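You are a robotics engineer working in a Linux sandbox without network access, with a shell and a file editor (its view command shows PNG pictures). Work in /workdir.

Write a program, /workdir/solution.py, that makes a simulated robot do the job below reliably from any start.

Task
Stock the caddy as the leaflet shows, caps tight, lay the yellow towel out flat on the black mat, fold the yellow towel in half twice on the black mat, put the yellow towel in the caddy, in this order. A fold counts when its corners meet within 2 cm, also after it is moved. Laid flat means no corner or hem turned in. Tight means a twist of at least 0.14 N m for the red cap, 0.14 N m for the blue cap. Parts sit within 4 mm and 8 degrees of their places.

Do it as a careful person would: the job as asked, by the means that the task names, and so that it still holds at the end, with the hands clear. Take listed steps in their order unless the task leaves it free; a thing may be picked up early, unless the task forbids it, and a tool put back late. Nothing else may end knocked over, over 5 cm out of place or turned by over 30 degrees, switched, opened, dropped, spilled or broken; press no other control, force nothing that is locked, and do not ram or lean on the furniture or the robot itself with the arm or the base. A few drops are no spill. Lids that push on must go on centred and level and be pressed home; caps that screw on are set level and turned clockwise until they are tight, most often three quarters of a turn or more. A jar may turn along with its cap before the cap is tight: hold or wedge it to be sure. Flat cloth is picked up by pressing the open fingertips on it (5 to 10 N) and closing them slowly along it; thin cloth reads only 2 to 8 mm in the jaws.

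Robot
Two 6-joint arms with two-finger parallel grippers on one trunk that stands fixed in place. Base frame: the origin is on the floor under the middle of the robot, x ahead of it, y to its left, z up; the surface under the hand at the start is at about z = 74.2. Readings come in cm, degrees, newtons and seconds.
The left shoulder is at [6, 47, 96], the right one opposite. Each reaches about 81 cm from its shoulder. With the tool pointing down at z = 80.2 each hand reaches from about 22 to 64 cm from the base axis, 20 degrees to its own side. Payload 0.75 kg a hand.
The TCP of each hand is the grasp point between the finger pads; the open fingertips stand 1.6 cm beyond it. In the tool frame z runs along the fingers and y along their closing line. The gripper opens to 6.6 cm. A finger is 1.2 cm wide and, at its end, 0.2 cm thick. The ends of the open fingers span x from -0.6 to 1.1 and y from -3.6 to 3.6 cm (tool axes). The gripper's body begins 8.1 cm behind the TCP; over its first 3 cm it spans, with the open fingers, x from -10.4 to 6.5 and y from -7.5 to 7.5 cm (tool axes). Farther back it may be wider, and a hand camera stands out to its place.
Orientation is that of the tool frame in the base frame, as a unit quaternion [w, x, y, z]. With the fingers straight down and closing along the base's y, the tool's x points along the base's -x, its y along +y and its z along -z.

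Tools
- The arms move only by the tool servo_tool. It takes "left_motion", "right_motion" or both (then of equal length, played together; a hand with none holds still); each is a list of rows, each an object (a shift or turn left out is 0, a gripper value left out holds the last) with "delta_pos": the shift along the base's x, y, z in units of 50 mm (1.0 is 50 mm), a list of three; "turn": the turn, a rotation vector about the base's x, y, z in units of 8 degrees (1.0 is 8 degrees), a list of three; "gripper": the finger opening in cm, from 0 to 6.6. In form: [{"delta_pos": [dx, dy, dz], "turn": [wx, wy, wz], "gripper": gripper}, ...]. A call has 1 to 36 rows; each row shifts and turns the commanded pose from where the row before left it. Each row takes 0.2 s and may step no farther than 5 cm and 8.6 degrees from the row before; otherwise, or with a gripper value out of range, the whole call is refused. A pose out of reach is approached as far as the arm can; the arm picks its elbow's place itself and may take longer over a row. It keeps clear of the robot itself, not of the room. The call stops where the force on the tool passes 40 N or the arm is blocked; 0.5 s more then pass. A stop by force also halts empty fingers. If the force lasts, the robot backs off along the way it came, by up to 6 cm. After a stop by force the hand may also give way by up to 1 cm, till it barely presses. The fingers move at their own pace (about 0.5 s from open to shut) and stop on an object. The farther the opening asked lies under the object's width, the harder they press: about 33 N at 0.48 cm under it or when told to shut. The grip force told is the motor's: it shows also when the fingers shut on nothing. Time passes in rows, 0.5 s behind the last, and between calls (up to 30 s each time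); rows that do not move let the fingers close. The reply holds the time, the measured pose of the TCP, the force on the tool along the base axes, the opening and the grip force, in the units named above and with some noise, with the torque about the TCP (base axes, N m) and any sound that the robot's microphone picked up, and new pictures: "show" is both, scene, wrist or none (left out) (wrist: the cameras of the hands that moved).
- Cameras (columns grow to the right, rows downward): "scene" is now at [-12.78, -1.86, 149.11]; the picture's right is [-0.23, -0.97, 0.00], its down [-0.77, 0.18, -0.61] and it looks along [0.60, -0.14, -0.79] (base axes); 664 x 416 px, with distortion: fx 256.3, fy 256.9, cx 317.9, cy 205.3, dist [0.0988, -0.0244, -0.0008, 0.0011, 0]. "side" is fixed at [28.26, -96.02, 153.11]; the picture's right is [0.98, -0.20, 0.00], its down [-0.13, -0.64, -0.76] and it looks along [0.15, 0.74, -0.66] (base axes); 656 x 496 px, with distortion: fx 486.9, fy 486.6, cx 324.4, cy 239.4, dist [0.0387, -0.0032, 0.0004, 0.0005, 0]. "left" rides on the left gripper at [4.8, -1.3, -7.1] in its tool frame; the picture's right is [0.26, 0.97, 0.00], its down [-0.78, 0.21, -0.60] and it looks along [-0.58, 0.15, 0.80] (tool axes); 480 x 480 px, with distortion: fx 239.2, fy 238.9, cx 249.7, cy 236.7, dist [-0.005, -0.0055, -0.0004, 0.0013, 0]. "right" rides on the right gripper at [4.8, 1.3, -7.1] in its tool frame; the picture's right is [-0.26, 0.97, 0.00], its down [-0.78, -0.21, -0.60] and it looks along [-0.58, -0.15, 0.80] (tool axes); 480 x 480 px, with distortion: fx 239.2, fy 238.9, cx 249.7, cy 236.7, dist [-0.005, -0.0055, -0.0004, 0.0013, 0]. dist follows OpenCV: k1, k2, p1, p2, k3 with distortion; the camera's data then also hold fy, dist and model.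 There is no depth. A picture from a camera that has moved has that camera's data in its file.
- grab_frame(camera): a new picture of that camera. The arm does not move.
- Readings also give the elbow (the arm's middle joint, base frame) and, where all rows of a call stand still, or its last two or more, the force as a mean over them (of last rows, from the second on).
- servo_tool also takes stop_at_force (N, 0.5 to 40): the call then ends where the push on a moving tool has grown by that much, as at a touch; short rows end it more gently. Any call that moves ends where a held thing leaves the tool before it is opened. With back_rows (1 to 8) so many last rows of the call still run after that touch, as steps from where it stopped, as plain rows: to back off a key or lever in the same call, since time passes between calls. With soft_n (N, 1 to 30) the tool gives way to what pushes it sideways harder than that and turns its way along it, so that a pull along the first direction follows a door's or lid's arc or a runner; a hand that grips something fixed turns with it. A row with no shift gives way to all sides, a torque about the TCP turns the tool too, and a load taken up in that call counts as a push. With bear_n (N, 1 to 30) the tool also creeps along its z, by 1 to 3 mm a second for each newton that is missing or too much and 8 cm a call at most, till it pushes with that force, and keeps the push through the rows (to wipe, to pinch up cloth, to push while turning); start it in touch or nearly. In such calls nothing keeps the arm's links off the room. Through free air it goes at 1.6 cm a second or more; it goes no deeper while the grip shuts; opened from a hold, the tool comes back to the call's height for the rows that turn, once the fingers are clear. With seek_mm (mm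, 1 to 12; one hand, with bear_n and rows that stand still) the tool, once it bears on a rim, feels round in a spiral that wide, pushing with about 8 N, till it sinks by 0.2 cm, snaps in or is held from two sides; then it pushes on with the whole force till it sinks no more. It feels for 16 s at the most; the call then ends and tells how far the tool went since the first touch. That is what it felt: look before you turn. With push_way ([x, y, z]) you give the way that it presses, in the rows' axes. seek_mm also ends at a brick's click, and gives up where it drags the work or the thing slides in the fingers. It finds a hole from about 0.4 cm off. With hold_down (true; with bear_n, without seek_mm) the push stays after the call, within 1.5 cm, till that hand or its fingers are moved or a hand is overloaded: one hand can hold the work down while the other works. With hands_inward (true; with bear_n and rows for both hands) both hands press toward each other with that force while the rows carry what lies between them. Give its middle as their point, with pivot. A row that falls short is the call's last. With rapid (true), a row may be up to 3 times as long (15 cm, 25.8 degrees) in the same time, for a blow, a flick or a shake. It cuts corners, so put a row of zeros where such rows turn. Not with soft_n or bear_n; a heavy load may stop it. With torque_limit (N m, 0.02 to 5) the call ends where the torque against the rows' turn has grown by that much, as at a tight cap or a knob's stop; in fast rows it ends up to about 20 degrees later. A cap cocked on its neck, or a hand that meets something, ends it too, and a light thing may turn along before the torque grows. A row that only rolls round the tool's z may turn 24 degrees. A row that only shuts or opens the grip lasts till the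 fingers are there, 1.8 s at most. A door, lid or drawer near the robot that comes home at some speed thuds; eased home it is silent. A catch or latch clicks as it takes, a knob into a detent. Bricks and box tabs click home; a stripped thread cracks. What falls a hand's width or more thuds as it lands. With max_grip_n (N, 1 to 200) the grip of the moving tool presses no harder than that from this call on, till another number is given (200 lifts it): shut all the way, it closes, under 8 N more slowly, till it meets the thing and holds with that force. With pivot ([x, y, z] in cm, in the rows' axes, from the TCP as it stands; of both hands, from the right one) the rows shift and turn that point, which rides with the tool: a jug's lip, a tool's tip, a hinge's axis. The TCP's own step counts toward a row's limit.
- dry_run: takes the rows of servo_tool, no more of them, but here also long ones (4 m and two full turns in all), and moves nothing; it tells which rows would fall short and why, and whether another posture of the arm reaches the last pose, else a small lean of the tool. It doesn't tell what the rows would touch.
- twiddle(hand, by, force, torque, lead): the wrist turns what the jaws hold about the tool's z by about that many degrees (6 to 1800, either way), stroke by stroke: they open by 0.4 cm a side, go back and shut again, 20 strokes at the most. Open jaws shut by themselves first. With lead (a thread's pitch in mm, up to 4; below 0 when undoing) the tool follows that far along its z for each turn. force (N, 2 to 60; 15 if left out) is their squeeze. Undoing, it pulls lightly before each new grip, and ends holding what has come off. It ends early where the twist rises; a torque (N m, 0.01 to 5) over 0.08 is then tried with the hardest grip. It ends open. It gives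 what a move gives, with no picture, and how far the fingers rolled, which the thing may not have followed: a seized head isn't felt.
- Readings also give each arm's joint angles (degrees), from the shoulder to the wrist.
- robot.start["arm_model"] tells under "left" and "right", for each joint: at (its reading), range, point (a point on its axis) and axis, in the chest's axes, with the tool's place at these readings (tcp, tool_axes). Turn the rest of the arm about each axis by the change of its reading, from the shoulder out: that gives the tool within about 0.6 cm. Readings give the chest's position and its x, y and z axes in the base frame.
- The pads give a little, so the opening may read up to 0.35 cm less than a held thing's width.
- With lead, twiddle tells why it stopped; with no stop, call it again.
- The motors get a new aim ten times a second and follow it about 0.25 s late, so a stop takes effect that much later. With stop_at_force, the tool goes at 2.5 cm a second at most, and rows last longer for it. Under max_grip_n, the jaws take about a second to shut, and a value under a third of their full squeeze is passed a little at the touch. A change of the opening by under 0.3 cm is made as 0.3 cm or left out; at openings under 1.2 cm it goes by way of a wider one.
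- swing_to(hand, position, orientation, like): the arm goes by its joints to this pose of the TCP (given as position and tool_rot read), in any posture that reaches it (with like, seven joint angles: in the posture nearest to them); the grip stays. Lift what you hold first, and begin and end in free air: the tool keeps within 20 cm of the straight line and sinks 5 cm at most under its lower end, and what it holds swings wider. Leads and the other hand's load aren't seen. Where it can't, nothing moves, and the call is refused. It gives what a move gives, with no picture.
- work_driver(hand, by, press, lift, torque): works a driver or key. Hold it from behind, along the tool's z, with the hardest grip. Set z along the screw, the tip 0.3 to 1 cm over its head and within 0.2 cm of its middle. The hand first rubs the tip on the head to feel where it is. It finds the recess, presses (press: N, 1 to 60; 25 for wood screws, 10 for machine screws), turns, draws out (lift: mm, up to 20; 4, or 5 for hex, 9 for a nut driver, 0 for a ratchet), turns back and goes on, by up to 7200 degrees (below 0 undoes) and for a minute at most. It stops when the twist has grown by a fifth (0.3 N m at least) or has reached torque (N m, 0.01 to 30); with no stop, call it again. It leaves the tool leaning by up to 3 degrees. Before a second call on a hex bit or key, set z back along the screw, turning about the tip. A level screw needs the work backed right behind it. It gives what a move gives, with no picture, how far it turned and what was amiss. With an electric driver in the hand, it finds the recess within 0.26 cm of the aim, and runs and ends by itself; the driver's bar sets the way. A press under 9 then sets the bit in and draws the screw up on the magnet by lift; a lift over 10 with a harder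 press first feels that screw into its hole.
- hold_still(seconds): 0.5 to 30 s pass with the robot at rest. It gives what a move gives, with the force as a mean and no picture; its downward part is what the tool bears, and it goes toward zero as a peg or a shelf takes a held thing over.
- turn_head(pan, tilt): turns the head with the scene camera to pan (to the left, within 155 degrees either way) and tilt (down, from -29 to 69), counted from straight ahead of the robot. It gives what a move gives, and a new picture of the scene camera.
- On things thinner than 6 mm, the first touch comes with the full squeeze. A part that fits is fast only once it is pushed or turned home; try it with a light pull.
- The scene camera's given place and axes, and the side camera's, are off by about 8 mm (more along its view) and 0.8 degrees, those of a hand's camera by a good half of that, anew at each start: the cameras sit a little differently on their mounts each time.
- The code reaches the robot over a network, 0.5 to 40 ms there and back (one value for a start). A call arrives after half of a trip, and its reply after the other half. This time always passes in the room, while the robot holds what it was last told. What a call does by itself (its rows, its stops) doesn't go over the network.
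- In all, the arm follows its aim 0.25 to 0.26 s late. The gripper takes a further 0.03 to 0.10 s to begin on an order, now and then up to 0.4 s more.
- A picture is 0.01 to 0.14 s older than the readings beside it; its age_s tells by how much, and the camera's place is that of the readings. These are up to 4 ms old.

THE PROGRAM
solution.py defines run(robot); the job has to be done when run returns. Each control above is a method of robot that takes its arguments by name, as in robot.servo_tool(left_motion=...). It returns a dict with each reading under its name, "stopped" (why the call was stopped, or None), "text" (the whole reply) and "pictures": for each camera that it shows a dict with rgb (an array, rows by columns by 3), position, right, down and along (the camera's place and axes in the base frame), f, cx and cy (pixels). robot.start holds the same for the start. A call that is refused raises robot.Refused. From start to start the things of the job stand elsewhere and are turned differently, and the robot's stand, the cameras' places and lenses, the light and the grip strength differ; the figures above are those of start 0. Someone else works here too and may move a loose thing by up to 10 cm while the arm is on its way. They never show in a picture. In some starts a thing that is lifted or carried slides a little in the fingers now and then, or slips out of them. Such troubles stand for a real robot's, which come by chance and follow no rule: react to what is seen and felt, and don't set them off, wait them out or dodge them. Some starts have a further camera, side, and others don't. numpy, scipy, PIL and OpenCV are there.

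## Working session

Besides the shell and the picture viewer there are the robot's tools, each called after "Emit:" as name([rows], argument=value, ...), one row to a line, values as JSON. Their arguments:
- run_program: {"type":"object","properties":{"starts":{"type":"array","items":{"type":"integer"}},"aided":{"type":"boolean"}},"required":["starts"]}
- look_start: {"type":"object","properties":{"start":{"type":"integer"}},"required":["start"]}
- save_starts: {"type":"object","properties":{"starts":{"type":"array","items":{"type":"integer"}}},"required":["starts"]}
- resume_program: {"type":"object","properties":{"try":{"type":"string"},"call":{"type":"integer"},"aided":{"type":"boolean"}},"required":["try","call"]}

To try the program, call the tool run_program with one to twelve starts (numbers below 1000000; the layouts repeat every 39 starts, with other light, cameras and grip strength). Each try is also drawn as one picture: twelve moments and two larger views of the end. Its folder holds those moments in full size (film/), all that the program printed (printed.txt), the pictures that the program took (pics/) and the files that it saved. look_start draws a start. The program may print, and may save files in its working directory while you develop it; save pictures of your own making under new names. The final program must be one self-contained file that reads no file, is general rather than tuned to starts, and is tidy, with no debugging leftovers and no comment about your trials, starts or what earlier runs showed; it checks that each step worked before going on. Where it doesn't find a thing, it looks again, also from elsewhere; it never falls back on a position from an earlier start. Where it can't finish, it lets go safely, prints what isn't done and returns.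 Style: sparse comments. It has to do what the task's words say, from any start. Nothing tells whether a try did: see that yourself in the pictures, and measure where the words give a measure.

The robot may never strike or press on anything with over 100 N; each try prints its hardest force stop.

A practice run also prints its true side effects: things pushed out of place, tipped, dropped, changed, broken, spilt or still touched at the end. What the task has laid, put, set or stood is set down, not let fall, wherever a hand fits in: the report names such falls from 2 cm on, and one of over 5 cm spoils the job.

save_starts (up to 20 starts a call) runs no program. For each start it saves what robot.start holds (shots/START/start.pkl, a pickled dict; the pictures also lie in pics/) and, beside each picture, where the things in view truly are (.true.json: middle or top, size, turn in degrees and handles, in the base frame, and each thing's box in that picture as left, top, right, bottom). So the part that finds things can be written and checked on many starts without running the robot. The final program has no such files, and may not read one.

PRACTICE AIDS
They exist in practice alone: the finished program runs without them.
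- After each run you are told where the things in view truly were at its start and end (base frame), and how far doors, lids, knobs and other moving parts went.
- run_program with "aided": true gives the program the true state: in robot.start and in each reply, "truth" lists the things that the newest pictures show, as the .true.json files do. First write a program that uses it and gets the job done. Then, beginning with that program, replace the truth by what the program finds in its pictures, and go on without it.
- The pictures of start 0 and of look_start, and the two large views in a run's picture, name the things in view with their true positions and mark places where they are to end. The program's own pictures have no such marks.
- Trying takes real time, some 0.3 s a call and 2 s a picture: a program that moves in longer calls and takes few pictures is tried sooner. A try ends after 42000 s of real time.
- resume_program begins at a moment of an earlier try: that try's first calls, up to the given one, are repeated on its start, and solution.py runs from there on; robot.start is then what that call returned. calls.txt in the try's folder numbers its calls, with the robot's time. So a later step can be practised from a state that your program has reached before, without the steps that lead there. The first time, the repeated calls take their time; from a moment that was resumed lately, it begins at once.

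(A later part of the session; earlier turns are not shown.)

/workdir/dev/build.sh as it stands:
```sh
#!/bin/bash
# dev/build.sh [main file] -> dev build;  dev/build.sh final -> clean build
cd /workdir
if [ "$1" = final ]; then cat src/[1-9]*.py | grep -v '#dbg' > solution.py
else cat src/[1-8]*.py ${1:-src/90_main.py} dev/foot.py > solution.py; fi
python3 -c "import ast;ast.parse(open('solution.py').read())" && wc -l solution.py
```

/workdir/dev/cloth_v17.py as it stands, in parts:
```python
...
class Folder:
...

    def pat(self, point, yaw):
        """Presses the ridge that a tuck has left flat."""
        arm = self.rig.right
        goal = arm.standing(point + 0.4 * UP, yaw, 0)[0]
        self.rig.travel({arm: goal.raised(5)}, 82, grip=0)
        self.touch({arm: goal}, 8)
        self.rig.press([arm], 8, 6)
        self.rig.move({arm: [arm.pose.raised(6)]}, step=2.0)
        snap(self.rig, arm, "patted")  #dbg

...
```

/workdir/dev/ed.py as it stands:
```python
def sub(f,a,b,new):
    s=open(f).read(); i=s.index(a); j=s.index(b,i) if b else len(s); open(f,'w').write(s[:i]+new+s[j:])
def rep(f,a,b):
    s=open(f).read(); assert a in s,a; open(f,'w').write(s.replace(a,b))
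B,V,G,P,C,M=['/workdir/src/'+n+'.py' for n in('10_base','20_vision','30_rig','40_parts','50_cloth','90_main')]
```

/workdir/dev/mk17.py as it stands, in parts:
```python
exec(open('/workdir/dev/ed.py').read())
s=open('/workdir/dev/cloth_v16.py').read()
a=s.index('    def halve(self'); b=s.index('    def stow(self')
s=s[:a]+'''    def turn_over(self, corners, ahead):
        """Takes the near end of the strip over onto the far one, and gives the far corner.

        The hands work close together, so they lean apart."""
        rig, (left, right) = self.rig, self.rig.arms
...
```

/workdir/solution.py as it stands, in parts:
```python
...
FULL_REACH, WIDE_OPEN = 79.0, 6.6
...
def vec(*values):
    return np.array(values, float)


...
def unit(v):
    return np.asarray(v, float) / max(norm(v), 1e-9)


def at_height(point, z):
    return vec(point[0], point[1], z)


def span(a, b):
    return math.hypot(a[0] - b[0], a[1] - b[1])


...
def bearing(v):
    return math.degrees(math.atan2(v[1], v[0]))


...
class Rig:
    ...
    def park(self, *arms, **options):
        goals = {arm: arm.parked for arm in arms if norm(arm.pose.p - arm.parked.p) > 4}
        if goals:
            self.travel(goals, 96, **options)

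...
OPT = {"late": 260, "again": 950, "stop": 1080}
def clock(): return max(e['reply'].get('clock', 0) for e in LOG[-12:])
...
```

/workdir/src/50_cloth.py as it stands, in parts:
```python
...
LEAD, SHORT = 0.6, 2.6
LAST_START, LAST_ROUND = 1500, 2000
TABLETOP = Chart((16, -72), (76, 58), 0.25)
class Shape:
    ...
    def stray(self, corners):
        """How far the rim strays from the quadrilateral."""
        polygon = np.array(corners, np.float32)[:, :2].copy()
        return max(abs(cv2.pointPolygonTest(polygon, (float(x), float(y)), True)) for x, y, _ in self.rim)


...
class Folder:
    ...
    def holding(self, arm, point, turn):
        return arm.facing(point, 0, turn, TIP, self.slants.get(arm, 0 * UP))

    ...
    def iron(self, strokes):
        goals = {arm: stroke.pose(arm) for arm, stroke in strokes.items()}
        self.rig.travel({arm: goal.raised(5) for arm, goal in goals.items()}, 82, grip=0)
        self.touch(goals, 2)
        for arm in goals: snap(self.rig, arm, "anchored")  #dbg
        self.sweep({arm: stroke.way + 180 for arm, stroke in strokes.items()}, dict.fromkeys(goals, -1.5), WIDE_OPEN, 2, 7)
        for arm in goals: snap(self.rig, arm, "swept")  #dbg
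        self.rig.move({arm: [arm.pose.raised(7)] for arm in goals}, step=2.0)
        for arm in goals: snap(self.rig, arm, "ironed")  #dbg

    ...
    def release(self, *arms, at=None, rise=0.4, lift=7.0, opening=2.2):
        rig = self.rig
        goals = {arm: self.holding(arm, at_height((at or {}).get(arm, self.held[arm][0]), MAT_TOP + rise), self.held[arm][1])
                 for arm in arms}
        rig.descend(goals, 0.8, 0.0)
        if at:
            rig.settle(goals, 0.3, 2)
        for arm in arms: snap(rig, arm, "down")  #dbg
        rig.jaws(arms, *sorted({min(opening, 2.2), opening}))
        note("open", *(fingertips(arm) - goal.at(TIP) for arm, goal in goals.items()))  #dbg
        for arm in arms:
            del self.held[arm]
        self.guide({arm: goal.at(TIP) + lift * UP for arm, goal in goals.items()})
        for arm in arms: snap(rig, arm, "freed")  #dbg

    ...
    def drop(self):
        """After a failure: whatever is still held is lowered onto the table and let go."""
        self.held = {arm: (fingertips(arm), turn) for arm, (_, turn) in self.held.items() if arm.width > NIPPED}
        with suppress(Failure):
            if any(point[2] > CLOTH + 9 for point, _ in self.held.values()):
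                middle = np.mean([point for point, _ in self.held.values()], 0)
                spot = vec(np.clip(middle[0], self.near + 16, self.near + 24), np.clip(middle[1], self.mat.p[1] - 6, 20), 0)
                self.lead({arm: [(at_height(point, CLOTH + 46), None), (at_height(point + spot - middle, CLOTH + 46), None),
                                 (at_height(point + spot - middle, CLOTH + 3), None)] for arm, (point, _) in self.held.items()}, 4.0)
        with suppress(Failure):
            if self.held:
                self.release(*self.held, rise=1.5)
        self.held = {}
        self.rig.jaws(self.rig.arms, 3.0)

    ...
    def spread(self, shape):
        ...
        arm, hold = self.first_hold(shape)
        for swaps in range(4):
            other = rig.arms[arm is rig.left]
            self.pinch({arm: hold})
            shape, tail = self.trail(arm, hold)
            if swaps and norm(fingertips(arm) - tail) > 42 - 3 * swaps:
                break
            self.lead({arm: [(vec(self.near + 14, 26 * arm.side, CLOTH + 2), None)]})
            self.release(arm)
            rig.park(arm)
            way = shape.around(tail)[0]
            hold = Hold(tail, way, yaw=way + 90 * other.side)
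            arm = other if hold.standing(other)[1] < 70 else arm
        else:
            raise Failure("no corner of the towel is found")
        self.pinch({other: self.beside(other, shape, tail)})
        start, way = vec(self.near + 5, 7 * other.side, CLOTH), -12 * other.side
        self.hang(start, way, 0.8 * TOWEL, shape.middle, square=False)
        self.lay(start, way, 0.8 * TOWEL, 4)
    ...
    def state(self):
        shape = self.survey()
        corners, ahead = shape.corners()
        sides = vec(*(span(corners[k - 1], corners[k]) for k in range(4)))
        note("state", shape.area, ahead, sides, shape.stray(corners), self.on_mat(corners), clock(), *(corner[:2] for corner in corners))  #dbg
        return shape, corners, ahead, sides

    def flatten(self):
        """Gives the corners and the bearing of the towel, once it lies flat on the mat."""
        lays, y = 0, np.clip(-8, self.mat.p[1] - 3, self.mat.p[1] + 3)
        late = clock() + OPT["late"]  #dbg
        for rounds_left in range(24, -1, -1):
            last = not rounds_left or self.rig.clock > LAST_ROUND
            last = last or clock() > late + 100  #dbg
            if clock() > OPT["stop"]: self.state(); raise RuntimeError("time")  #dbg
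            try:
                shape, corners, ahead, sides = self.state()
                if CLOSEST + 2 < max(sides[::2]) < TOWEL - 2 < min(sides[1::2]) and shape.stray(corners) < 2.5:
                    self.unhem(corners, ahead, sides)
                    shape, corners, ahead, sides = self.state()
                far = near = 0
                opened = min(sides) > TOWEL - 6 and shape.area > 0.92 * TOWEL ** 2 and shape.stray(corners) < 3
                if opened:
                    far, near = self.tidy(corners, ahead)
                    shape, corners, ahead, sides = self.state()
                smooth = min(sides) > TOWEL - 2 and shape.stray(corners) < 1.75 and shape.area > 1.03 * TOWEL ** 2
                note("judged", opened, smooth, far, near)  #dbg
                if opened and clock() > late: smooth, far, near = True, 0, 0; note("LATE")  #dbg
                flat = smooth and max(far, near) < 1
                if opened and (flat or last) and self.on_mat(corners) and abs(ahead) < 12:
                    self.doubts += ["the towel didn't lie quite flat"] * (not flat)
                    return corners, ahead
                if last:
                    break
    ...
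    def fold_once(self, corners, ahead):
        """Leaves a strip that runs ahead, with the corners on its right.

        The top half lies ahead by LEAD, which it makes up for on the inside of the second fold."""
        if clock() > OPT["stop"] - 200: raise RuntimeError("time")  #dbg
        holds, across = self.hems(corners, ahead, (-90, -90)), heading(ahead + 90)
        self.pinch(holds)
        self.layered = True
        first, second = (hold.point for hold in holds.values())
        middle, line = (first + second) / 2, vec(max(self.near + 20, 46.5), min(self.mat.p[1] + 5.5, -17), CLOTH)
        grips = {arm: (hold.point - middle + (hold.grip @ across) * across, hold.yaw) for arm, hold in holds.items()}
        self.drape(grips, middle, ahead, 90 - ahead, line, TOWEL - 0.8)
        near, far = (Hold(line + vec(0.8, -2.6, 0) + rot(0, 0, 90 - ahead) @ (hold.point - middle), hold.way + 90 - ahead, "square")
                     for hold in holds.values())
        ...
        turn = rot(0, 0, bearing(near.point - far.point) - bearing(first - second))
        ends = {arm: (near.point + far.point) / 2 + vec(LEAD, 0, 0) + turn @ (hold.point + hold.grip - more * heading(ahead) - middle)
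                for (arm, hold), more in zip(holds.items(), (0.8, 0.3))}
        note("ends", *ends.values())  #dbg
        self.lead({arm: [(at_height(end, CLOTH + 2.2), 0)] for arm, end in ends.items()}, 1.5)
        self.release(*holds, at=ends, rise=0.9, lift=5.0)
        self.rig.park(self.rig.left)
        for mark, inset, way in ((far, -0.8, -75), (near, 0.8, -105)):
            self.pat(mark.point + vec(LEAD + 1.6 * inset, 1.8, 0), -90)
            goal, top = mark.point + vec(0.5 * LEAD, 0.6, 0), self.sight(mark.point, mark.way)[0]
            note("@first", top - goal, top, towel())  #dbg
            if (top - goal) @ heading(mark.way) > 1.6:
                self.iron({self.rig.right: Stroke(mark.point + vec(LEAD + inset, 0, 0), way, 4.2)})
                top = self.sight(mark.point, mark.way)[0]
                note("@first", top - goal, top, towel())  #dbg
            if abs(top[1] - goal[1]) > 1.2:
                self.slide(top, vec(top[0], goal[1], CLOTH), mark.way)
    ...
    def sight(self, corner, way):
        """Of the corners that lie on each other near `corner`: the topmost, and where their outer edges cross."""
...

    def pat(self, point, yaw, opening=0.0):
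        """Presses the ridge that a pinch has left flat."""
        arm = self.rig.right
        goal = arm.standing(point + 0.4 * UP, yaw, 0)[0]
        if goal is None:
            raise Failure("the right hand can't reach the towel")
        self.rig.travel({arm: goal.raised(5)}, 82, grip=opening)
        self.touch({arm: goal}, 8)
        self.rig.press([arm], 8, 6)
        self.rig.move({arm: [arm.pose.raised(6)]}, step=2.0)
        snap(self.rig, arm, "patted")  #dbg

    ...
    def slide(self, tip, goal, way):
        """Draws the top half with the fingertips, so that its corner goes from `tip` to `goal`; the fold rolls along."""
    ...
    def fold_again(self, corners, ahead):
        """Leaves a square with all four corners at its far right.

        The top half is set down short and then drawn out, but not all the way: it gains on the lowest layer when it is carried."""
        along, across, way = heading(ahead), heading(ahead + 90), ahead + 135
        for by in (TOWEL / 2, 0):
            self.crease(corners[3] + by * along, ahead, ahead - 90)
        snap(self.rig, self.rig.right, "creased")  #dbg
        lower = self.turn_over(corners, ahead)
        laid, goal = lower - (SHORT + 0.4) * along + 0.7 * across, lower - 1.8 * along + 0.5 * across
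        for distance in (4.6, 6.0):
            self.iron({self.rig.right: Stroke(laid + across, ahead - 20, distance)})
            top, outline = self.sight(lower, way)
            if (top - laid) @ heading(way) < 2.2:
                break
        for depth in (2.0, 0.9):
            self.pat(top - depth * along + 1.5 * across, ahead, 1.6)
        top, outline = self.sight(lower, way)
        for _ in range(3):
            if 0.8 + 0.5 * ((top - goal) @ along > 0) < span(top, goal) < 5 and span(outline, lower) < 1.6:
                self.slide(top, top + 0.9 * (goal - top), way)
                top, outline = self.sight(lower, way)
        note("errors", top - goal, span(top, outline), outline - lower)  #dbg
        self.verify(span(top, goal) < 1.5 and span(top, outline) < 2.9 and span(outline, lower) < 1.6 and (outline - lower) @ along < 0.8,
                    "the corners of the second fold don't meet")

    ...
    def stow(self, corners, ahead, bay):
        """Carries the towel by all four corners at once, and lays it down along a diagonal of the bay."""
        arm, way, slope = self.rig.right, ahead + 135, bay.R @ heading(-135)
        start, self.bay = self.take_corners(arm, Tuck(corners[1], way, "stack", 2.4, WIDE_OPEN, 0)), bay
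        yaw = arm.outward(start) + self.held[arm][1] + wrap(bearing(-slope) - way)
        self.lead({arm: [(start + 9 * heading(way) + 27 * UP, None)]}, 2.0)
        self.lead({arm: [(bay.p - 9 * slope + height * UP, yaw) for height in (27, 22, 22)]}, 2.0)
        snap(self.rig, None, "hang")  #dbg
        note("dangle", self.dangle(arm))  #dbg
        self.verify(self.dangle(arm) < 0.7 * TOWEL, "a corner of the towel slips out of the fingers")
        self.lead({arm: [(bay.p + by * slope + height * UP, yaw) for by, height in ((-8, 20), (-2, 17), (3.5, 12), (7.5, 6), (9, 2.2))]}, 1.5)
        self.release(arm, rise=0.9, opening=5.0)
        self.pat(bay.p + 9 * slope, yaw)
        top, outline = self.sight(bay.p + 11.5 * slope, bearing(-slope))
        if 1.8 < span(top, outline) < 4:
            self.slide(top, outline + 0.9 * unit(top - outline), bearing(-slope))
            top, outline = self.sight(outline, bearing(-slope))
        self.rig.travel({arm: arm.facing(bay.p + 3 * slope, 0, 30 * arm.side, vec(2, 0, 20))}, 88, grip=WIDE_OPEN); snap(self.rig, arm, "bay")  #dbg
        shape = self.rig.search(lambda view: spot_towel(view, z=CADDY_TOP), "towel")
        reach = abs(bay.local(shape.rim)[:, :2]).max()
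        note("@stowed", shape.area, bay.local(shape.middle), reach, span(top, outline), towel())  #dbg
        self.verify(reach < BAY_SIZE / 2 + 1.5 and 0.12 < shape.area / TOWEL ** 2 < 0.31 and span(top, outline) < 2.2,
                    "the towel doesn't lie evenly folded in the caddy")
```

View /workdir/v/a.png

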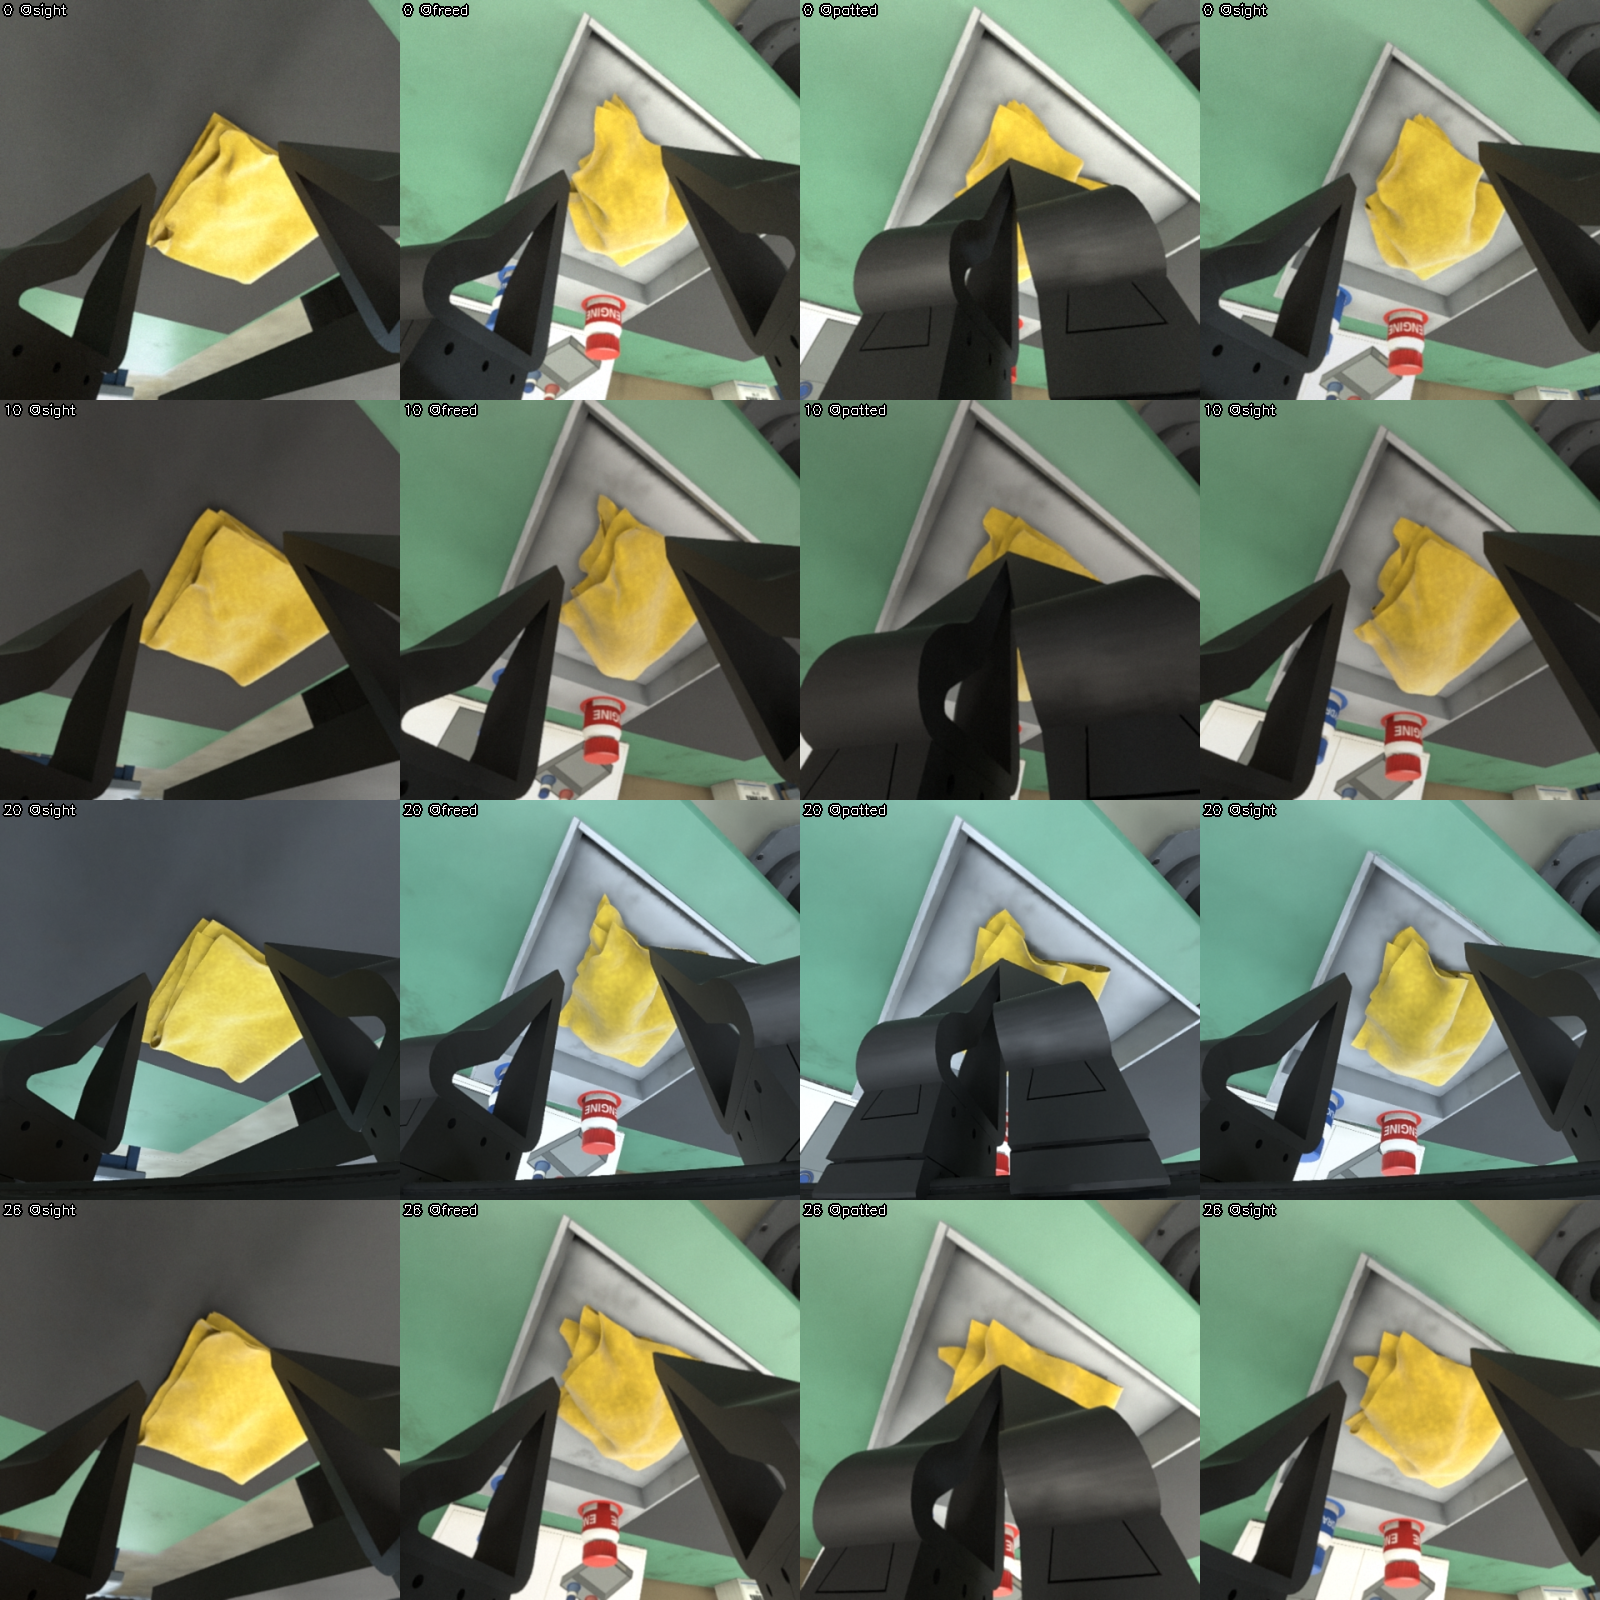

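```bash
cd /workdir; python3 - <<'E'
exec(open('/workdir/dev/ed.py').read())
rep(C,'''self.pat(mark.point + vec(LEAD + 1.6 * inset, 1.8, 0), -90)''','''self.pat(mark.point + vec(LEAD + 1.6 * inset, 1.8, 0), 60)''')
rep(C,'''        rig = self.rig
        goals = {arm: self.holding(arm, at_height((at or {})''','''        """Sets down what is held; a thick wad needs the jaws wide open to come free."""
        rig, opening = self.rig, WIDE_OPEN if any(arm.width > 0.7 for arm in arms) else opening
        goals = {arm: self.holding(arm, at_height((at or {})''')
rep(C,'''self.release(*self.held, rise=1.5)''','''self.release(*self.held, rise=1.5, opening=5.0)''')
rep(C,'''            self.release(arm)
            rig.park(arm)
''','''            self.release(arm, opening=5.0)
            rig.park(arm)
''')
rep(C,'shape.stray(corners) < 1.75','shape.stray(corners) < 2')
rep(C,'''        for depth in (2.0, 0.9):
            self.pat(top - depth * along + 1.5 * across, ahead, 1.6)
        top, outline = self.sight(lower, way)
''','')
rep(C,'def pat(self, point, yaw, opening=0.0):','def pat(self, point, yaw):')
rep(C,'82, grip=opening)','82, grip=0)')
rep(C,'span(top, outline) < 2.9 and','span(top, outline) < 2.6 and')
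rep(C,'''        if 1.8 < span(top, outline) < 4:
            self.slide(top, outline + 0.9 * unit(top - outline), bearing(-slope))
''','''        if span(top, outline) > 0.8:
            self.pat(top - 0.8 * slope, yaw)
            top, outline = self.sight(outline, bearing(-slope))
        if 1.4 < span(top, outline) < 4:
            self.slide(top, outline + 0.6 * unit(top - outline), bearing(-slope))
''')
rep(C,'LAST_START, LAST_ROUND = 1500, 2000','LAST_START, LAST_ROUND = 1350, 1650')
rep(C,'''            if clock() > OPT["stop"]: self.state(); raise RuntimeError("time")  #dbg
''','')
rep(C,'''        if clock() > OPT["stop"] - 200: raise RuntimeError("time")  #dbg
''','')
E
cp src/50_cloth.py dev/cloth_v19.py
timeout 300 python3 dev/mock.py 49.5 -18 1 late=140 lax=1 again=0 2>&1 | grep -v "state\|judged" | cut -c1-150 | tail -22
dev/build.sh final; python3 - <<'E'
import re,ast
s=open('/workdir/solution.py').read()
t=ast.parse(s)
names=set()
for n in ast.walk(t):
    if isinstance(n,(ast.FunctionDef,ast.ClassDef)): names.add(n.name)
    if isinstance(n,ast.Name) and isinstance(n.ctx,ast.Store): names.add(n.id)
    if isinstance(n,ast.Attribute) and isinstance(n.ctx,ast.Store): names.add(n.attr)
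    if isinstance(n,ast.alias): names.add((n.asname or n.name).split('.')[0])
    if isinstance(n,ast.arg): names.add(n.arg)
print('once:',[n for n in sorted(names) if len(re.findall(r'\b'+n+r'\b',s))<2])
for f in ast.walk(t):
    if isinstance(f,ast.FunctionDef):
        st={n.id for n in ast.walk(f) if isinstance(n,ast.Name) and isinstance(n.ctx,ast.Store)}|{a.arg for a in f.args.args}|{h.name for h in ast.walk(f) if isinstance(h,ast.ExceptHandler) and h.name}
        ld={n.id for n in ast.walk(f) if isinstance(n,ast.Name) and isinstance(n.ctx,ast.Load)}
        u=st-ld-{'_','self'}
        if u: print('unused in',f.name,u)
import builtins
ld={n.id for n in ast.walk(t) if isinstance(n,ast.Name) and isinstance(n.ctx,ast.Load)}
print('undefined:',ld-names-set(dir(builtins))-{h.name for h in ast.walk(t) if isinstance(h,ast.ExceptHandler)})
print(max(map(len,s.split('\n'))))
E
grep -n "OPT\|note(\|snap(\|LOG\|truth\|open(" solution.py | grep -v "self.note(\|def note"
```

```text
279 verify True the corners of the first fold don't meet 348.50
298 verify True the corners of the first fold don't meet 368.70
334 @peeled 0.00 [38.94 -14.46 74.40] open None top 81.2 own [[66.6,-13.1,74.4],[65.2,-13.7,74.4],[42.9,-13.3,76.7],[42.7,-13.3,76
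353 @end [48.40 -17.08 74.40] [2.99 2.95 0.00] [42.17 -14.41 74.40] 10.00 open None top 83.4 own [[48.3,-16.3,74.4],[48.3,-17.2,74
410 errors [1.54 -0.27 0.00] 0.35 [0.05 -0.01 0.00]
410 verify False the corners of the second fold don't meet 497.40
425 @peeled 0.00 [46.45 -15.47 74.40] open None top 81.3 own [[43.7,-14.7,81.3],[44.0,-14.6,78.7],[40.7,-15.9,74.7],[41.2,-15.9,74
430 verify False a corner of the towel slips out of the fingers 524.90
461 @stowed 179.31 [-5.13 0.65 0.00] 15.25 5.18 open None top 78.5 own [[29.3,-59.6,76.4],[37.1,-63.0,74.6],[36.4,-58.5,74.4],[36.
461 verify False the towel doesn't lie evenly folded in the caddy 558.00
clock 557.9999999997664 gap (np.float64(1.1905513944432198), array([34.22, -0.03, 96.01]), array([62.38, -0.24, 95.62]))
1758 solution.py
once: ['least_squares', 'on_plane']
unused in fold_and_stow {'failure'}
unused in calibrate {'quality'}
unused in stock {'failure'}
unused in flatten {'failure'}
undefined: set()
155
```

```bash
cd /workdir; timeout 300 python3 dev/mock.py 49.5 -18 1 late=140 lax=1 again=0 2>&1 | cut -c1-90 | grep -n "limit\|verify\|peeled" | awk '{k=$2; if(k!=p) print; p=k}' | head -20; grep -n "least_squares\|on_plane\|quality\|as failure" src/*.py; cat src/10_base.py
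```

```text
11:279 verify True the corners of the first fold don't meet 348.50
14:334 @peeled 0.00 [38.94 -14.46 74.40] open None top 81.2 own [[66.6,-13.1,74.4],[65.2,-13.
17:410 verify False the corners of the second fold don't meet 497.40
19:425 @peeled 0.00 [46.45 -15.47 74.40] open None top 81.3 own [[43.7,-14.7,81.3],[44.0,-14.
20:430 verify False a corner of the towel slips out of the fingers 524.90
src/10_base.py:10:from scipy.optimize import least_squares
src/20_vision.py:56:    def on_plane(self, pixels, z):
src/20_vision.py:226:    shift, quality = fit_edges(model, (0.8, 0.8, 0.3), reaches)
src/20_vision.py:227:    return guess + shift, quality
src/20_vision.py:288:    x, quality = fit_edges(lambda x: part_edges(view, part, foot(x), facing), spread, reaches)
src/20_vision.py:289:    return foot(x), quality
src/30_rig.py:217:        x, quality = fit_edges(model, spread, (40, 30, 20, 12, 7, 4, 3))
src/30_rig.py:218:        note("cal", x, quality, mat.p + vec(x[0], x[1], 0) - truth("black mat", "top"))  #dbg
src/40_parts.py:52:        foot, quality = fit_part(view, part, guess, spread, 0.15)
src/40_parts.py:53:        q0 = quality  #dbg
src/40_parts.py:54:        if quality < 0.8:
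src/40_parts.py:59:                if better > quality + 0.1:
src/40_parts.py:60:                    foot, quality = other, better
src/40_parts.py:61:        note("hand", arm.name, part.name, arm.width, arm.pose.relative(foot).p, rotvec(foot.R.T @ upright(foot.p, bearing(foot.R[:, 0])).R)[:2], q0, quality, "err", foot.p - foot_of(part))  #dbg
src/40_parts.py:77:            foot, quality = fit_part(view, part, upright(part.place))
src/40_parts.py:78:            note("above", arm.name, part.name, "coarse", part.place - foot.p, part.score, "err", foot.p - foot_of(part), quality)  #dbg
src/40_parts.py:79:            middle, way = spot_lying(view, chart, part.colour) if part.kind == "bottle" and quality < 0.5 else (None, None)
src/40_parts.py:88:            foot, quality = fit_part(rig.look(arm), part, upright(foot.p, bearing(R[:, 0])), reach=0.5)
src/40_parts.py:89:            note("hover", foot.p - foot_of(part), quality)  #dbg
src/40_parts.py:90:            if quality > 0.55:
src/40_parts.py:179:        well, quality = fit_well(view, part.colour, well, (20, 12, 7, 4, 2.5))
src/40_parts.py:180:        note("well", well - well_of(part), quality)  #dbg
src/40_parts.py:181:        if quality < 0.5:
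src/40_parts.py:185:        well, quality = fit_well(view, part.colour, well, (6, 4, 2.5))
src/40_parts.py:186:        note("well", well - well_of(part), quality, "off", arm.pose.carry(held).p - well, "true", foot_of(part) - well_of(part))  #dbg
src/40_parts.py:202:        foot, quality = fit_part(rig.look(arm), part, upright(foot))
src/40_parts.py:203:        note("seated", foot.p - well, quality, "true", foot_of(part) - well_of(part), truth(part.colour + " sample bottle", "tilt"))  #dbg
src/40_parts.py:204:        if quality < 0.4 or span(foot.p, well) > 0.8:
src/40_parts.py:213:        foot, quality = fit_part(view, bottle, upright(mouth - BOTTLE_HEIGHT * UP))
src/40_parts.py:214:        note("mouth", foot.at(BOTTLE_HEIGHT * UP) - mouth, quality)  #dbg
src/40_parts.py:232:        foot, quality = fit_part(view, part, upright(foot), (0.3, 0.3, 0.3, 3, 3), 0.5)
src/40_parts.py:234:        note("capped", foot.p - well, foot.R[:2, 2], quality, "true", foot_of(part) - foot_of(bottle), foot_of(bottle) - well_of(part), yaws(part))  #dbg
src/40_parts.py:235:        if quality < 0.4 or span(foot.p, well) > 1.0:
src/40_parts.py:255:            (foot, _), quality = fit_part(view, part, upright(guess, yaw), (spread, spread, 0.3, 1, 1), reach)
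src/40_parts.py:256:            if quality > 0.5:
src/40_parts.py:264:        note("regrip", foot - guess, quality, foot[2] - self.wells[part.colour][2], arm.pose.local(foot), "true", foot_of(part) - foot_of(Part(part.colour, "bottle")), yaws(part))  #dbg
src/40_parts.py:309:                except Failure as failure:
src/50_cloth.py:578:            except Failure as failure:
src/90_main.py:12:        except Failure as failure:
src/90_main.py:29:    except (Failure, robot.Refused) as failure:
"""Stocks the caddy, then lays out, folds and stows the towel. Centimetres, degrees, newtons."""
import math
from collections import namedtuple
from contextlib import suppress
from itertools import product

import cv2
import numpy as np
from scipy.ndimage import map_coordinates
from scipy.optimize import least_squares
from scipy.spatial.transform import Rotation

TABLE, MAT_TOP, CADDY_TOP, CADDY_FLOOR = 74.0, 74.2, 77.65, 74.4
MAT_SIZE = (42.0, 44.0)
RING_INNER, RING_OUTER, RING_SPACING, RINGS_TO_BAY = 2.514, 3.175, 11.58, 14.47
BOTTLE_RADIUS, NECK_RADIUS, MOUTH_RADIUS = 2.4, 1.7, 1.45
BOTTLE_HEIGHT, SHOULDER_HEIGHT, LABEL_HEIGHT = 8.6, 6.3, 5.85
CAP_RADIUS, CAP_HEIGHT = 2.1, 1.6
COLOURS = ("red", "blue")

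UPPER_ARM, FOREARM, HAND, UPPER_ARM_BEND = 30.58, 30.0, 19.97, 11.25
FULL_REACH, WIDE_OPEN = 79.0, 6.6
JOINT_SLACK = np.array([0.15, 0.9, 0.6, 0.0, 0.3, 0.1])
UP = np.array([0.0, 0.0, 1.0])
DOWN = [0, 0, -1]
TIP = np.array([0.3, 0.0, 1.6])
# One finger's outline as its camera sees it: tool frame, y counted from the pad.
FINGER = np.array([[1.264, 1.41, -1.0], [0.827, 0.016, 1.6], [-0.211, 0.0, 1.6], [-1.109, 0.24, -1.0]])
# The gripper's body and rail (tool frame), and the edge (x, z) of the robot's platform that they must stay clear of.
BODY = np.array([[x, y, z] for x, z in ((-10.4, -8.1), (6.5, -8.1), (0, -5.1)) for y in (-7.5, 7.5)])
PLATFORM = (19.0, 82.0)


class Failure(Exception):
    """A step did not work."""


# ---------------------------------------------------------------- geometry

def vec(*values):
    return np.array(values, float)


def norm(v):
    return float(np.linalg.norm(v))


def unit(v):
    return np.asarray(v, float) / max(norm(v), 1e-9)


def at_height(point, z):
    return vec(point[0], point[1], z)


def span(a, b):
    return math.hypot(a[0] - b[0], a[1] - b[1])


def heading(angle):
    return vec(math.cos(math.radians(angle)), math.sin(math.radians(angle)), 0)


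def bearing(v):
    return math.degrees(math.atan2(v[1], v[0]))


def wrap(angle, period=360.0):
    return (angle + period / 2) % period - period / 2


def rot(x, y, z):
    return Rotation.from_rotvec([x, y, z], degrees=True).as_matrix()


def rotvec(matrix):
    return Rotation.from_matrix(matrix).as_rotvec(degrees=True)


def ramp(value, low, high):
    return np.clip((value - low) / (high - low), 0, 1)


def tool(yaw, lean=0.0):
    """Fingers down, their tips swung out by `lean` toward `yaw`; they close across that way."""
    return rot(0, 0, yaw) @ rot(0, -lean, 0) @ np.diag([-1.0, 1.0, -1.0])


def circle(radius, z=0.0, count=48):
    a = np.linspace(0, 2 * np.pi, count, endpoint=False)
    return np.column_stack([radius * np.cos(a), radius * np.sin(a), np.full(count, z)])


def line(a, b, count, margin=0.04):
    return np.asarray(a, float) + np.subtract(b, a) * np.linspace(margin, 1 - margin, count)[:, None]


class Pose(namedtuple("Pose", "p R")):
    def at(self, local):
        return self.p + np.asarray(local) @ self.R.T

    def local(self, point):
        return (np.asarray(point) - self.p) @ self.R

    def carry(self, other):
        return Pose(self.at(other.p), self.R @ other.R)

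    def relative(self, other):
        return Pose(self.local(other.p), self.R.T @ other.R)

    def shifted(self, shift):
        return Pose(self.p + shift, self.R)

    def raised(self, rise):
        return self.shifted(rise * UP)

    def nudged(self, change):
        return Pose(self.p + change[:3], rot(*change[3:]) @ self.R)

    def to(self, other):
        return np.r_[other.p - self.p, rotvec(other.R @ self.R.T)]


def placing(local, point, R):
    """The pose with axes R that brings its own point `local` to `point`."""
    return Pose(point - R @ local, R)


def upright(point, yaw=0.0):
    return Pose(np.asarray(point, float), rot(0, 0, yaw))
```

```bash
cd /workdir; grep -v '#dbg' src/40_parts.py
```

```text
# ---------------------------------------------------------------- bottles and caps

GRIP = {"bottle": vec(0.15, 0, 0), "cap": vec(0.0, 0, 0)}
GRIP_HEIGHT = {"bottle": 6.0, "cap": 1.9}
CARRY_HEIGHT, TWIST_HEIGHT = 93.0, 2.35
TIGHT, SEATED = 0.24, 4.1


class Stocker:
    def __init__(self, rig, mat):
        self.rig, self.mat = rig, mat
        self.parts = [Part(colour, kind) for kind in ("bottle", "cap") for colour in COLOURS]
        self.wells = rig.search(spot_wells, "caddy")
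        self.mouths, self.cloth, self.load = {}, np.zeros((0, 2)), None

    def spot(self, part, view):
        for well in self.wells.values():
            view.hide(well + np.vstack([circle(RING_OUTER + 0.8, z) for z in (0, 5.5)]), 0)
        return part.spot(view)

    def survey(self):
        self.rig.park(*self.rig.arms)
        view = self.rig.overview()
        for part in self.parts:
            if not part.done:
                part.place = self.spot(part, view)
        self.cloth = WORKTOP.xy[WORKTOP.lay(view, view.share["yellow"], TABLE + 1) > 0.5]

    def clearance(self, point, part):
        gaps = [span(point, other.place) - other.radius for other in self.parts
                if other is not part and other.place is not None]
        return min(gaps + [np.linalg.norm(self.cloth - point[:2], axis=1).min(initial=20) + 1])

    def grasp_axes(self, arm, part):
        options = []
        for turn in range(-90, 91, 15):
            with suppress(Failure):
                pose = arm.facing(part.place + GRIP_HEIGHT[part.kind] * UP, 0, turn)
                room = min(self.clearance(pose.at(vec(0, y, 0)), part) for y in (-4.5, 4.5))
                options.append((abs(turn) * (0.01 + abs(pose.R[2, 1])) - min(room, 2.5), pose.R))
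        if not options:
            raise Failure(f"the {part.name} is out of reach")
        return min(options, key=lambda option: option[0])[1]

    def find_in_hand(self, arm, part, held):
        """The part's pose in the tool frame, and the picture, with the hand and the part hidden."""
        if not part.fills(arm):
            raise Failure(f"the {part.name} is not in the fingers")
        view, spread = self.rig.look(arm, hide_fingers=False), (0.4, 0.15, 0.4, 1, 4)
        guess = arm.pose.carry(held)
        foot, quality = fit_part(view, part, guess, spread, 0.15)
        if quality < 0.8:
            pivot = GRIP_HEIGHT[part.kind] * UP
            for drop, tilt in ((0, 0), (0.6, 0), (1.2, 0), (0.3, 12), (0.3, -12)):
                slid = guess.carry(placing(pivot, pivot - drop * UP, rot(0, tilt, 0)))
                other, better = fit_part(view, part, slid, spread, 0.5)
                if better > quality + 0.1:
                    foot, quality = other, better
        view.hide_fingers(arm.pose, arm.width)
        view.hide(foot.at(np.vstack([circle(part.radius, z) for z in (0, min(part.height, SHOULDER_HEIGHT))])), 3)
        self.load = arm, part, arm.pose.relative(foot)
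        return self.load[2], view

    def pick(self, arm, part):
        rig = self.rig
        for _ in range(6):
            R, expected = self.grasp_axes(arm, part), part.place
            above = placing(vec(-2.5, 0, 0), expected + (part.height + 6) * UP, R)
            rig.travel({arm: above if arm.reaches(above) else arm.facing(above.p)}, CARRY_HEIGHT, grip=WIDE_OPEN)
            view, chart = rig.look(arm), Chart(expected - 13, expected + 13, 0.25)
            part.place = part.spot(view, chart)
            if part.place is None:
                raise Failure(f"the {part.name} is not where it was")
            foot, quality = fit_part(view, part, upright(part.place))
            middle, way = spot_lying(view, chart, part.colour) if part.kind == "bottle" and quality < 0.5 else (None, None)
            if middle is not None:
                part.place = middle
                if span(middle, expected) < 1.5:
                    self.stand_up(part, way)
                continue
            if span(foot.p, expected) > 2.5:
                continue
            rig.descend({arm: placing(GRIP[part.kind], foot.p, R)}, part.height + 2.8)
            foot, quality = fit_part(rig.look(arm), part, upright(foot.p, bearing(R[:, 0])), reach=0.5)
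            if quality > 0.55:
                break
        else:
            raise Failure(f"the {part.name} won't stay put")
        grasp = placing(GRIP[part.kind], foot.p + GRIP_HEIGHT[part.kind] * UP, R)
        rig.descend({arm: grasp}, 1.0, 0.0)
        rig.settle({arm: grasp}, 0.2)
        rig.jaws([arm], 0, max_grip_n=25)
        held = arm.pose.relative(foot)
        held = Pose(held.p * vec(1, 0, 1), held.R)
        rig.move({arm: [grasp.raised(3)]}, step=1.5)
        return self.find_in_hand(arm, part, held)[0]

    def holding(self, arm, held, foot, yaw):
        """The hand's pose that stands the held part upright with its foot at `foot`."""
        R = Rotation.align_vectors([UP], [arm.pose.R @ held.R[:, 2]])[0].as_matrix() @ arm.pose.R
        return placing(held.p, foot, rot(0, 0, yaw - bearing(R[:, 1]) + 90) @ R)

    def let_go(self, arm, part, rise):
        self.load = None
        self.rig.jaws([arm], 2 * part.radius + 0.6, WIDE_OPEN)
        self.rig.move({arm: [arm.pose.raised(rise)]}, step=2.5)

    def free_spot(self, part):
        """A free spot that both hands reach."""
        def cost(spot):
            margins = vec(*MAT_SIZE) / 2 - abs(self.mat.local(spot)[:2])
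            return (max(span(spot, one.shoulder) for one in self.rig.arms) + 5 * max(7.5 - self.clearance(spot, part), 0)
                    + 50 * (abs(margins[1]) < 3.2 or margins[0] < 4.5))

        spot = min((vec(x, y, TABLE) for x in range(27, 40) for y in range(-12, 7)), key=cost)
        return at_height(spot, MAT_TOP) if abs(self.mat.local(spot)[1]) < MAT_SIZE[1] / 2 else spot

    def stand_up(self, part, way):
        """Takes a fallen bottle, whose mouth points along `way`, aslant and stands it up; or first lays it handier."""
        rig, spot, options = self.rig, self.free_spot(part), []
        lying = Pose(at_height(part.place, MAT_TOP + BOTTLE_RADIUS), rot(0, 0, way) @ rot(0, 90, 0))
        goals = [upright(spot + (BOTTLE_HEIGHT / 2 - 0.15) * UP, yaw) for yaw in range(0, 360, 15)]
        goals += [Pose(at_height(spot, lying.p[2]), rot(0, 0, yaw) @ rot(0, 90, 0)) for yaw in (-20, 0, 20)]
        for arm, lean, side, goal in product(rig.arms, range(0, 51, 5), (1, -1), goals):
            grasp = Pose(lying.p, tool(way + 90 + 90 * side, side * lean))
            end = goal.carry(lying.relative(grasp))
            room = min(min(point[2] - TABLE, max(point[2] - TABLE - BOTTLE_HEIGHT, self.clearance(point, part)),
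                           max(point[[0, 2]] - PLATFORM) - 1) for pose in (grasp, end) for point in pose.at(BODY))
            if room > 1 and all(arm.reaches(pose.raised(rise)) for pose in (grasp, end) for rise in (0, 9)):
                cost = norm(arm.joints(grasp) - arm.joints(end)) - 100 * min(room, 2.5) - 1000 * goal.R[2, 2]
                options.append((cost, len(options), arm, grasp, end))
        if not options:
            raise Failure(f"the fallen {part.name} is out of reach")
        arm, grasp, end = min(options)[2:]
        rig.park(rig.arms[arm is rig.left])
        rig.travel({arm: grasp.raised(9)}, 0, grip=WIDE_OPEN)
        rig.descend({arm: grasp}, 4.0, 1.0, 0.0)
        rig.jaws([arm], 0, max_grip_n=25)
        rig.move({arm: [grasp.raised(9)]}, step=2.0)
        if part.fills(arm):
            rig.travel({arm: end.raised(9)}, 0)
            rig.descend({arm: end}, 3.0, 1.0, 0.0)
            part.place = at_height(spot, TABLE)
        self.let_go(arm, part, 9)
        rig.park(arm)

    def put_down(self, arm, part, held):
        rig, spot = self.rig, self.free_spot(part)
        rig.travel({arm: self.holding(arm, held, spot + 3 * UP, arm.outward(spot))}, CARRY_HEIGHT)
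        held = self.find_in_hand(arm, part, held)[0]
        rig.descend({arm: self.holding(arm, held, spot, arm.outward(spot))}, 1.0, -0.1)
        part.place = at_height(arm.pose.carry(held).p, TABLE)
        self.let_go(arm, part, part.height)
        rig.park(arm)

    def fetch(self, part):
        left, right = self.rig.arms
        if part.place is None:
            part.place = self.rig.search(lambda view: self.spot(part, view), part.name)
        if not right.reaches(Pose(part.place + 9 * UP, tool(right.outward(part.place)))):
            self.put_down(left, part, self.pick(left, part))
        return self.pick(right, part)

    def seat_bottle(self, part, held):
        rig, arm, well = self.rig, self.rig.right, self.wells[part.colour]
        yaw = arm.outward(well)
        rig.travel({arm: self.holding(arm, held, well + 6 * UP, yaw)}, CARRY_HEIGHT)
        held, view = self.find_in_hand(arm, part, held)
        well, quality = fit_well(view, part.colour, well, (20, 12, 7, 4, 2.5))
        if quality < 0.5:
            raise Failure("the caddy is not where it was")
        rig.descend({arm: self.holding(arm, held, well, yaw)}, 3.8, 2.2)
        held, view = self.find_in_hand(arm, part, held)
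        well, quality = fit_well(view, part.colour, well, (6, 4, 2.5))
        goal = {arm: self.holding(arm, held, well, yaw)}
        rig.descend(goal, 1.1, 0.3, -0.6)
        for seek in (4, 7):
            if well[2] - arm.pose.carry(held).p[2] < 0.35:
                rig.press([arm], 8, 12, seek_mm=seek)
        if well[2] - arm.pose.carry(held).p[2] < 0.35:
            raise Failure(f"the {part.name} doesn't enter its well")
        rig.command({arm: [arm.aim.raised(CADDY_FLOOR - 0.3 - arm.pose.carry(held).p[2])]}, step=0.8)
        foot = arm.pose.carry(self.find_in_hand(arm, part, held)[0]).p
        if well[2] - foot[2] < 2.4:
            raise Failure(f"the {part.name} doesn't go down its well")
        self.let_go(arm, part, 7)
        foot, quality = fit_part(rig.look(arm), part, upright(foot))
        if quality < 0.4 or span(foot.p, well) > 0.8:
            raise Failure(f"the {part.name} doesn't stand in its well")
        self.wells[part.colour], self.mouths[part.colour] = well, foot.at(BOTTLE_HEIGHT * UP)

    def screw_cap(self, part, held):
        rig, arm, mouth = self.rig, self.rig.right, self.mouths[part.colour]
        bottle, yaw = Part(part.colour, "bottle"), arm.outward(mouth)
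        rig.travel({arm: self.holding(arm, held, mouth + 8 * UP + 2.2 * heading(yaw), yaw)}, CARRY_HEIGHT)
        held, view = self.find_in_hand(arm, part, held)
        foot, quality = fit_part(view, bottle, upright(mouth - BOTTLE_HEIGHT * UP))
        mouth = foot.at(BOTTLE_HEIGHT * UP)
        goal = {arm: self.holding(arm, held, mouth, yaw)}
        for rise in (2.6, 1.4, 0.4, -0.6):
            rig.descend(goal, rise)
        rig.press([arm], 6, 4)
        held = self.find_in_hand(arm, part, held)[0]
        if arm.pose.carry(held).p[2] > mouth[2] - 0.15:
            rig.press([arm], 6, 12, seek_mm=3)
        if span(arm.pose.carry(held).p, mouth) > 0.7:
            raise Failure(f"the {part.name} doesn't sit on its bottle")
        self.load, part.done = None, True
        foot = self.tighten(arm, part, held, mouth - 0.7 * UP)
        self.let_go(arm, part, 7)
        view = rig.look(arm)
        foot, quality = fit_part(view, part, upright(foot), (0.3, 0.3, 0.3, 3, 3), 0.5)
        well = fit_well(view, part.colour, self.wells[part.colour])[0]
        if quality < 0.4 or span(foot.p, well) > 1.0:
            raise Failure(f"the {part.name} doesn't sit on its bottle")

    def twist(self, arm, held, angle, force):
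        """Turns the held cap clockwise about its axis while bearing on it; gives the torque."""
        cap, lag = arm.pose.carry(held), arm.joints(arm.aim) - arm.joints(arm.pose)
        path = [arm.forward(arm.joints(Pose(cap.p, cap.R @ rot(0, 0, -turn)).carry(cap.relative(arm.pose))) + lag)
                for turn in [0, *np.linspace(0, angle, math.ceil(angle / 8) + 1)]]
        reply = self.rig.command({arm: path}, bear_n=force, push_way=DOWN, hold_down=True)
        return 0 if reply["stopped"] else reply[arm.name + "_torque"][2]

    def regrip(self, arm, part, held, foot, roll):
        """Takes the cap anew with the wrist at `roll`, and so high that the fingertips stay off the bottle's shoulder."""
        rig, back = self.rig, arm.joints(arm.aim)[5] - roll
        guess = at_height((foot + arm.pose.carry(held).p) / 2, foot[2] - 0.1)
        rig.jaws([arm], 6.0)
        rig.command({arm: [Pose(arm.aim.p + UP, arm.aim.R @ rot(0, 0, -back * k)) for k in (0.5, 1, 1)]}, rapid=True)
        view, yaw = rig.look(arm, False), bearing(arm.pose.R[:, 1]) - 90
        for spread, reach in ((0.3, 0.5), (0.8, 1.0)):
            (foot, _), quality = fit_part(view, part, upright(guess, yaw), (spread, spread, 0.3, 1, 1), reach)
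            if quality > 0.5:
                break
        else:
            raise Failure(f"the {part.name} doesn't sit on its bottle")
        goal = {arm: Pose(foot + TWIST_HEIGHT * UP, tool(yaw))}
        rig.descend(goal, 0.0)
        rig.settle(goal, 0.15)
        rig.jaws([arm], 0)
        if not part.fills(arm):
            raise Failure(f"the {part.name} is not in the fingers")
        return Pose(vec(0, 0, arm.pose.local(foot)[2]), tool(0)), foot

    def tighten(self, arm, part, held, foot):
        """Runs the cap down its two turns. Bearing on it then wedges the bottle in its well, so that it takes the twist."""
        self.rig.jaws([arm], 0, max_grip_n=200)
        self.twist(arm, held, 150, 6)
        for _ in range(2):
            held, foot = self.regrip(arm, part, held, foot, -160)
            self.twist(arm, held, 304, 6)
        for force in (14, 18, 18, 18, 18):
            held, foot = self.regrip(arm, part, held, foot, -60)
            torque = max(self.twist(arm, held, 40, force) for _ in range(2))
            if force > 14 and torque > TIGHT and foot[2] < self.wells[part.colour][2] + SEATED:
                return foot
        raise Failure(f"the {part.name} doesn't get tight")

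    def recover(self):
        if self.load and self.load[1].fills(self.load[0]):
            self.put_down(*self.load)
        self.load = None
        self.rig.jaws(self.rig.arms, WIDE_OPEN)
        self.survey()
        self.follow(spot_wells(self.rig.overview()))

    def follow(self, wells):
        """Takes over the places of the wells, if the caddy has been moved."""
        if wells and max(span(wells[colour], self.wells[colour]) for colour in COLOURS) > 3.5:
            self.wells = wells

    def bay(self):
        self.follow(spot_caps(self.rig.overview()))
        red, blue = (self.wells[colour] for colour in COLOURS)
        return upright(at_height((red + blue) / 2, CADDY_FLOOR), bearing(red - blue) - 90).carry(upright(vec(-RINGS_TO_BAY, 0, 0)))

    def stock(self):
        self.survey()
        for part in self.parts:
            for tries_left in (3, 2, 1, 0):
                try:
                    (self.screw_cap if part.kind == "cap" else self.seat_bottle)(part, self.fetch(part))
                    break
                except Failure as failure:
                    self.recover()
                    if part.done or not tries_left:
                        raise
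            part.place, part.done = self.wells[part.colour], True
            self.rig.park(self.rig.right)
```

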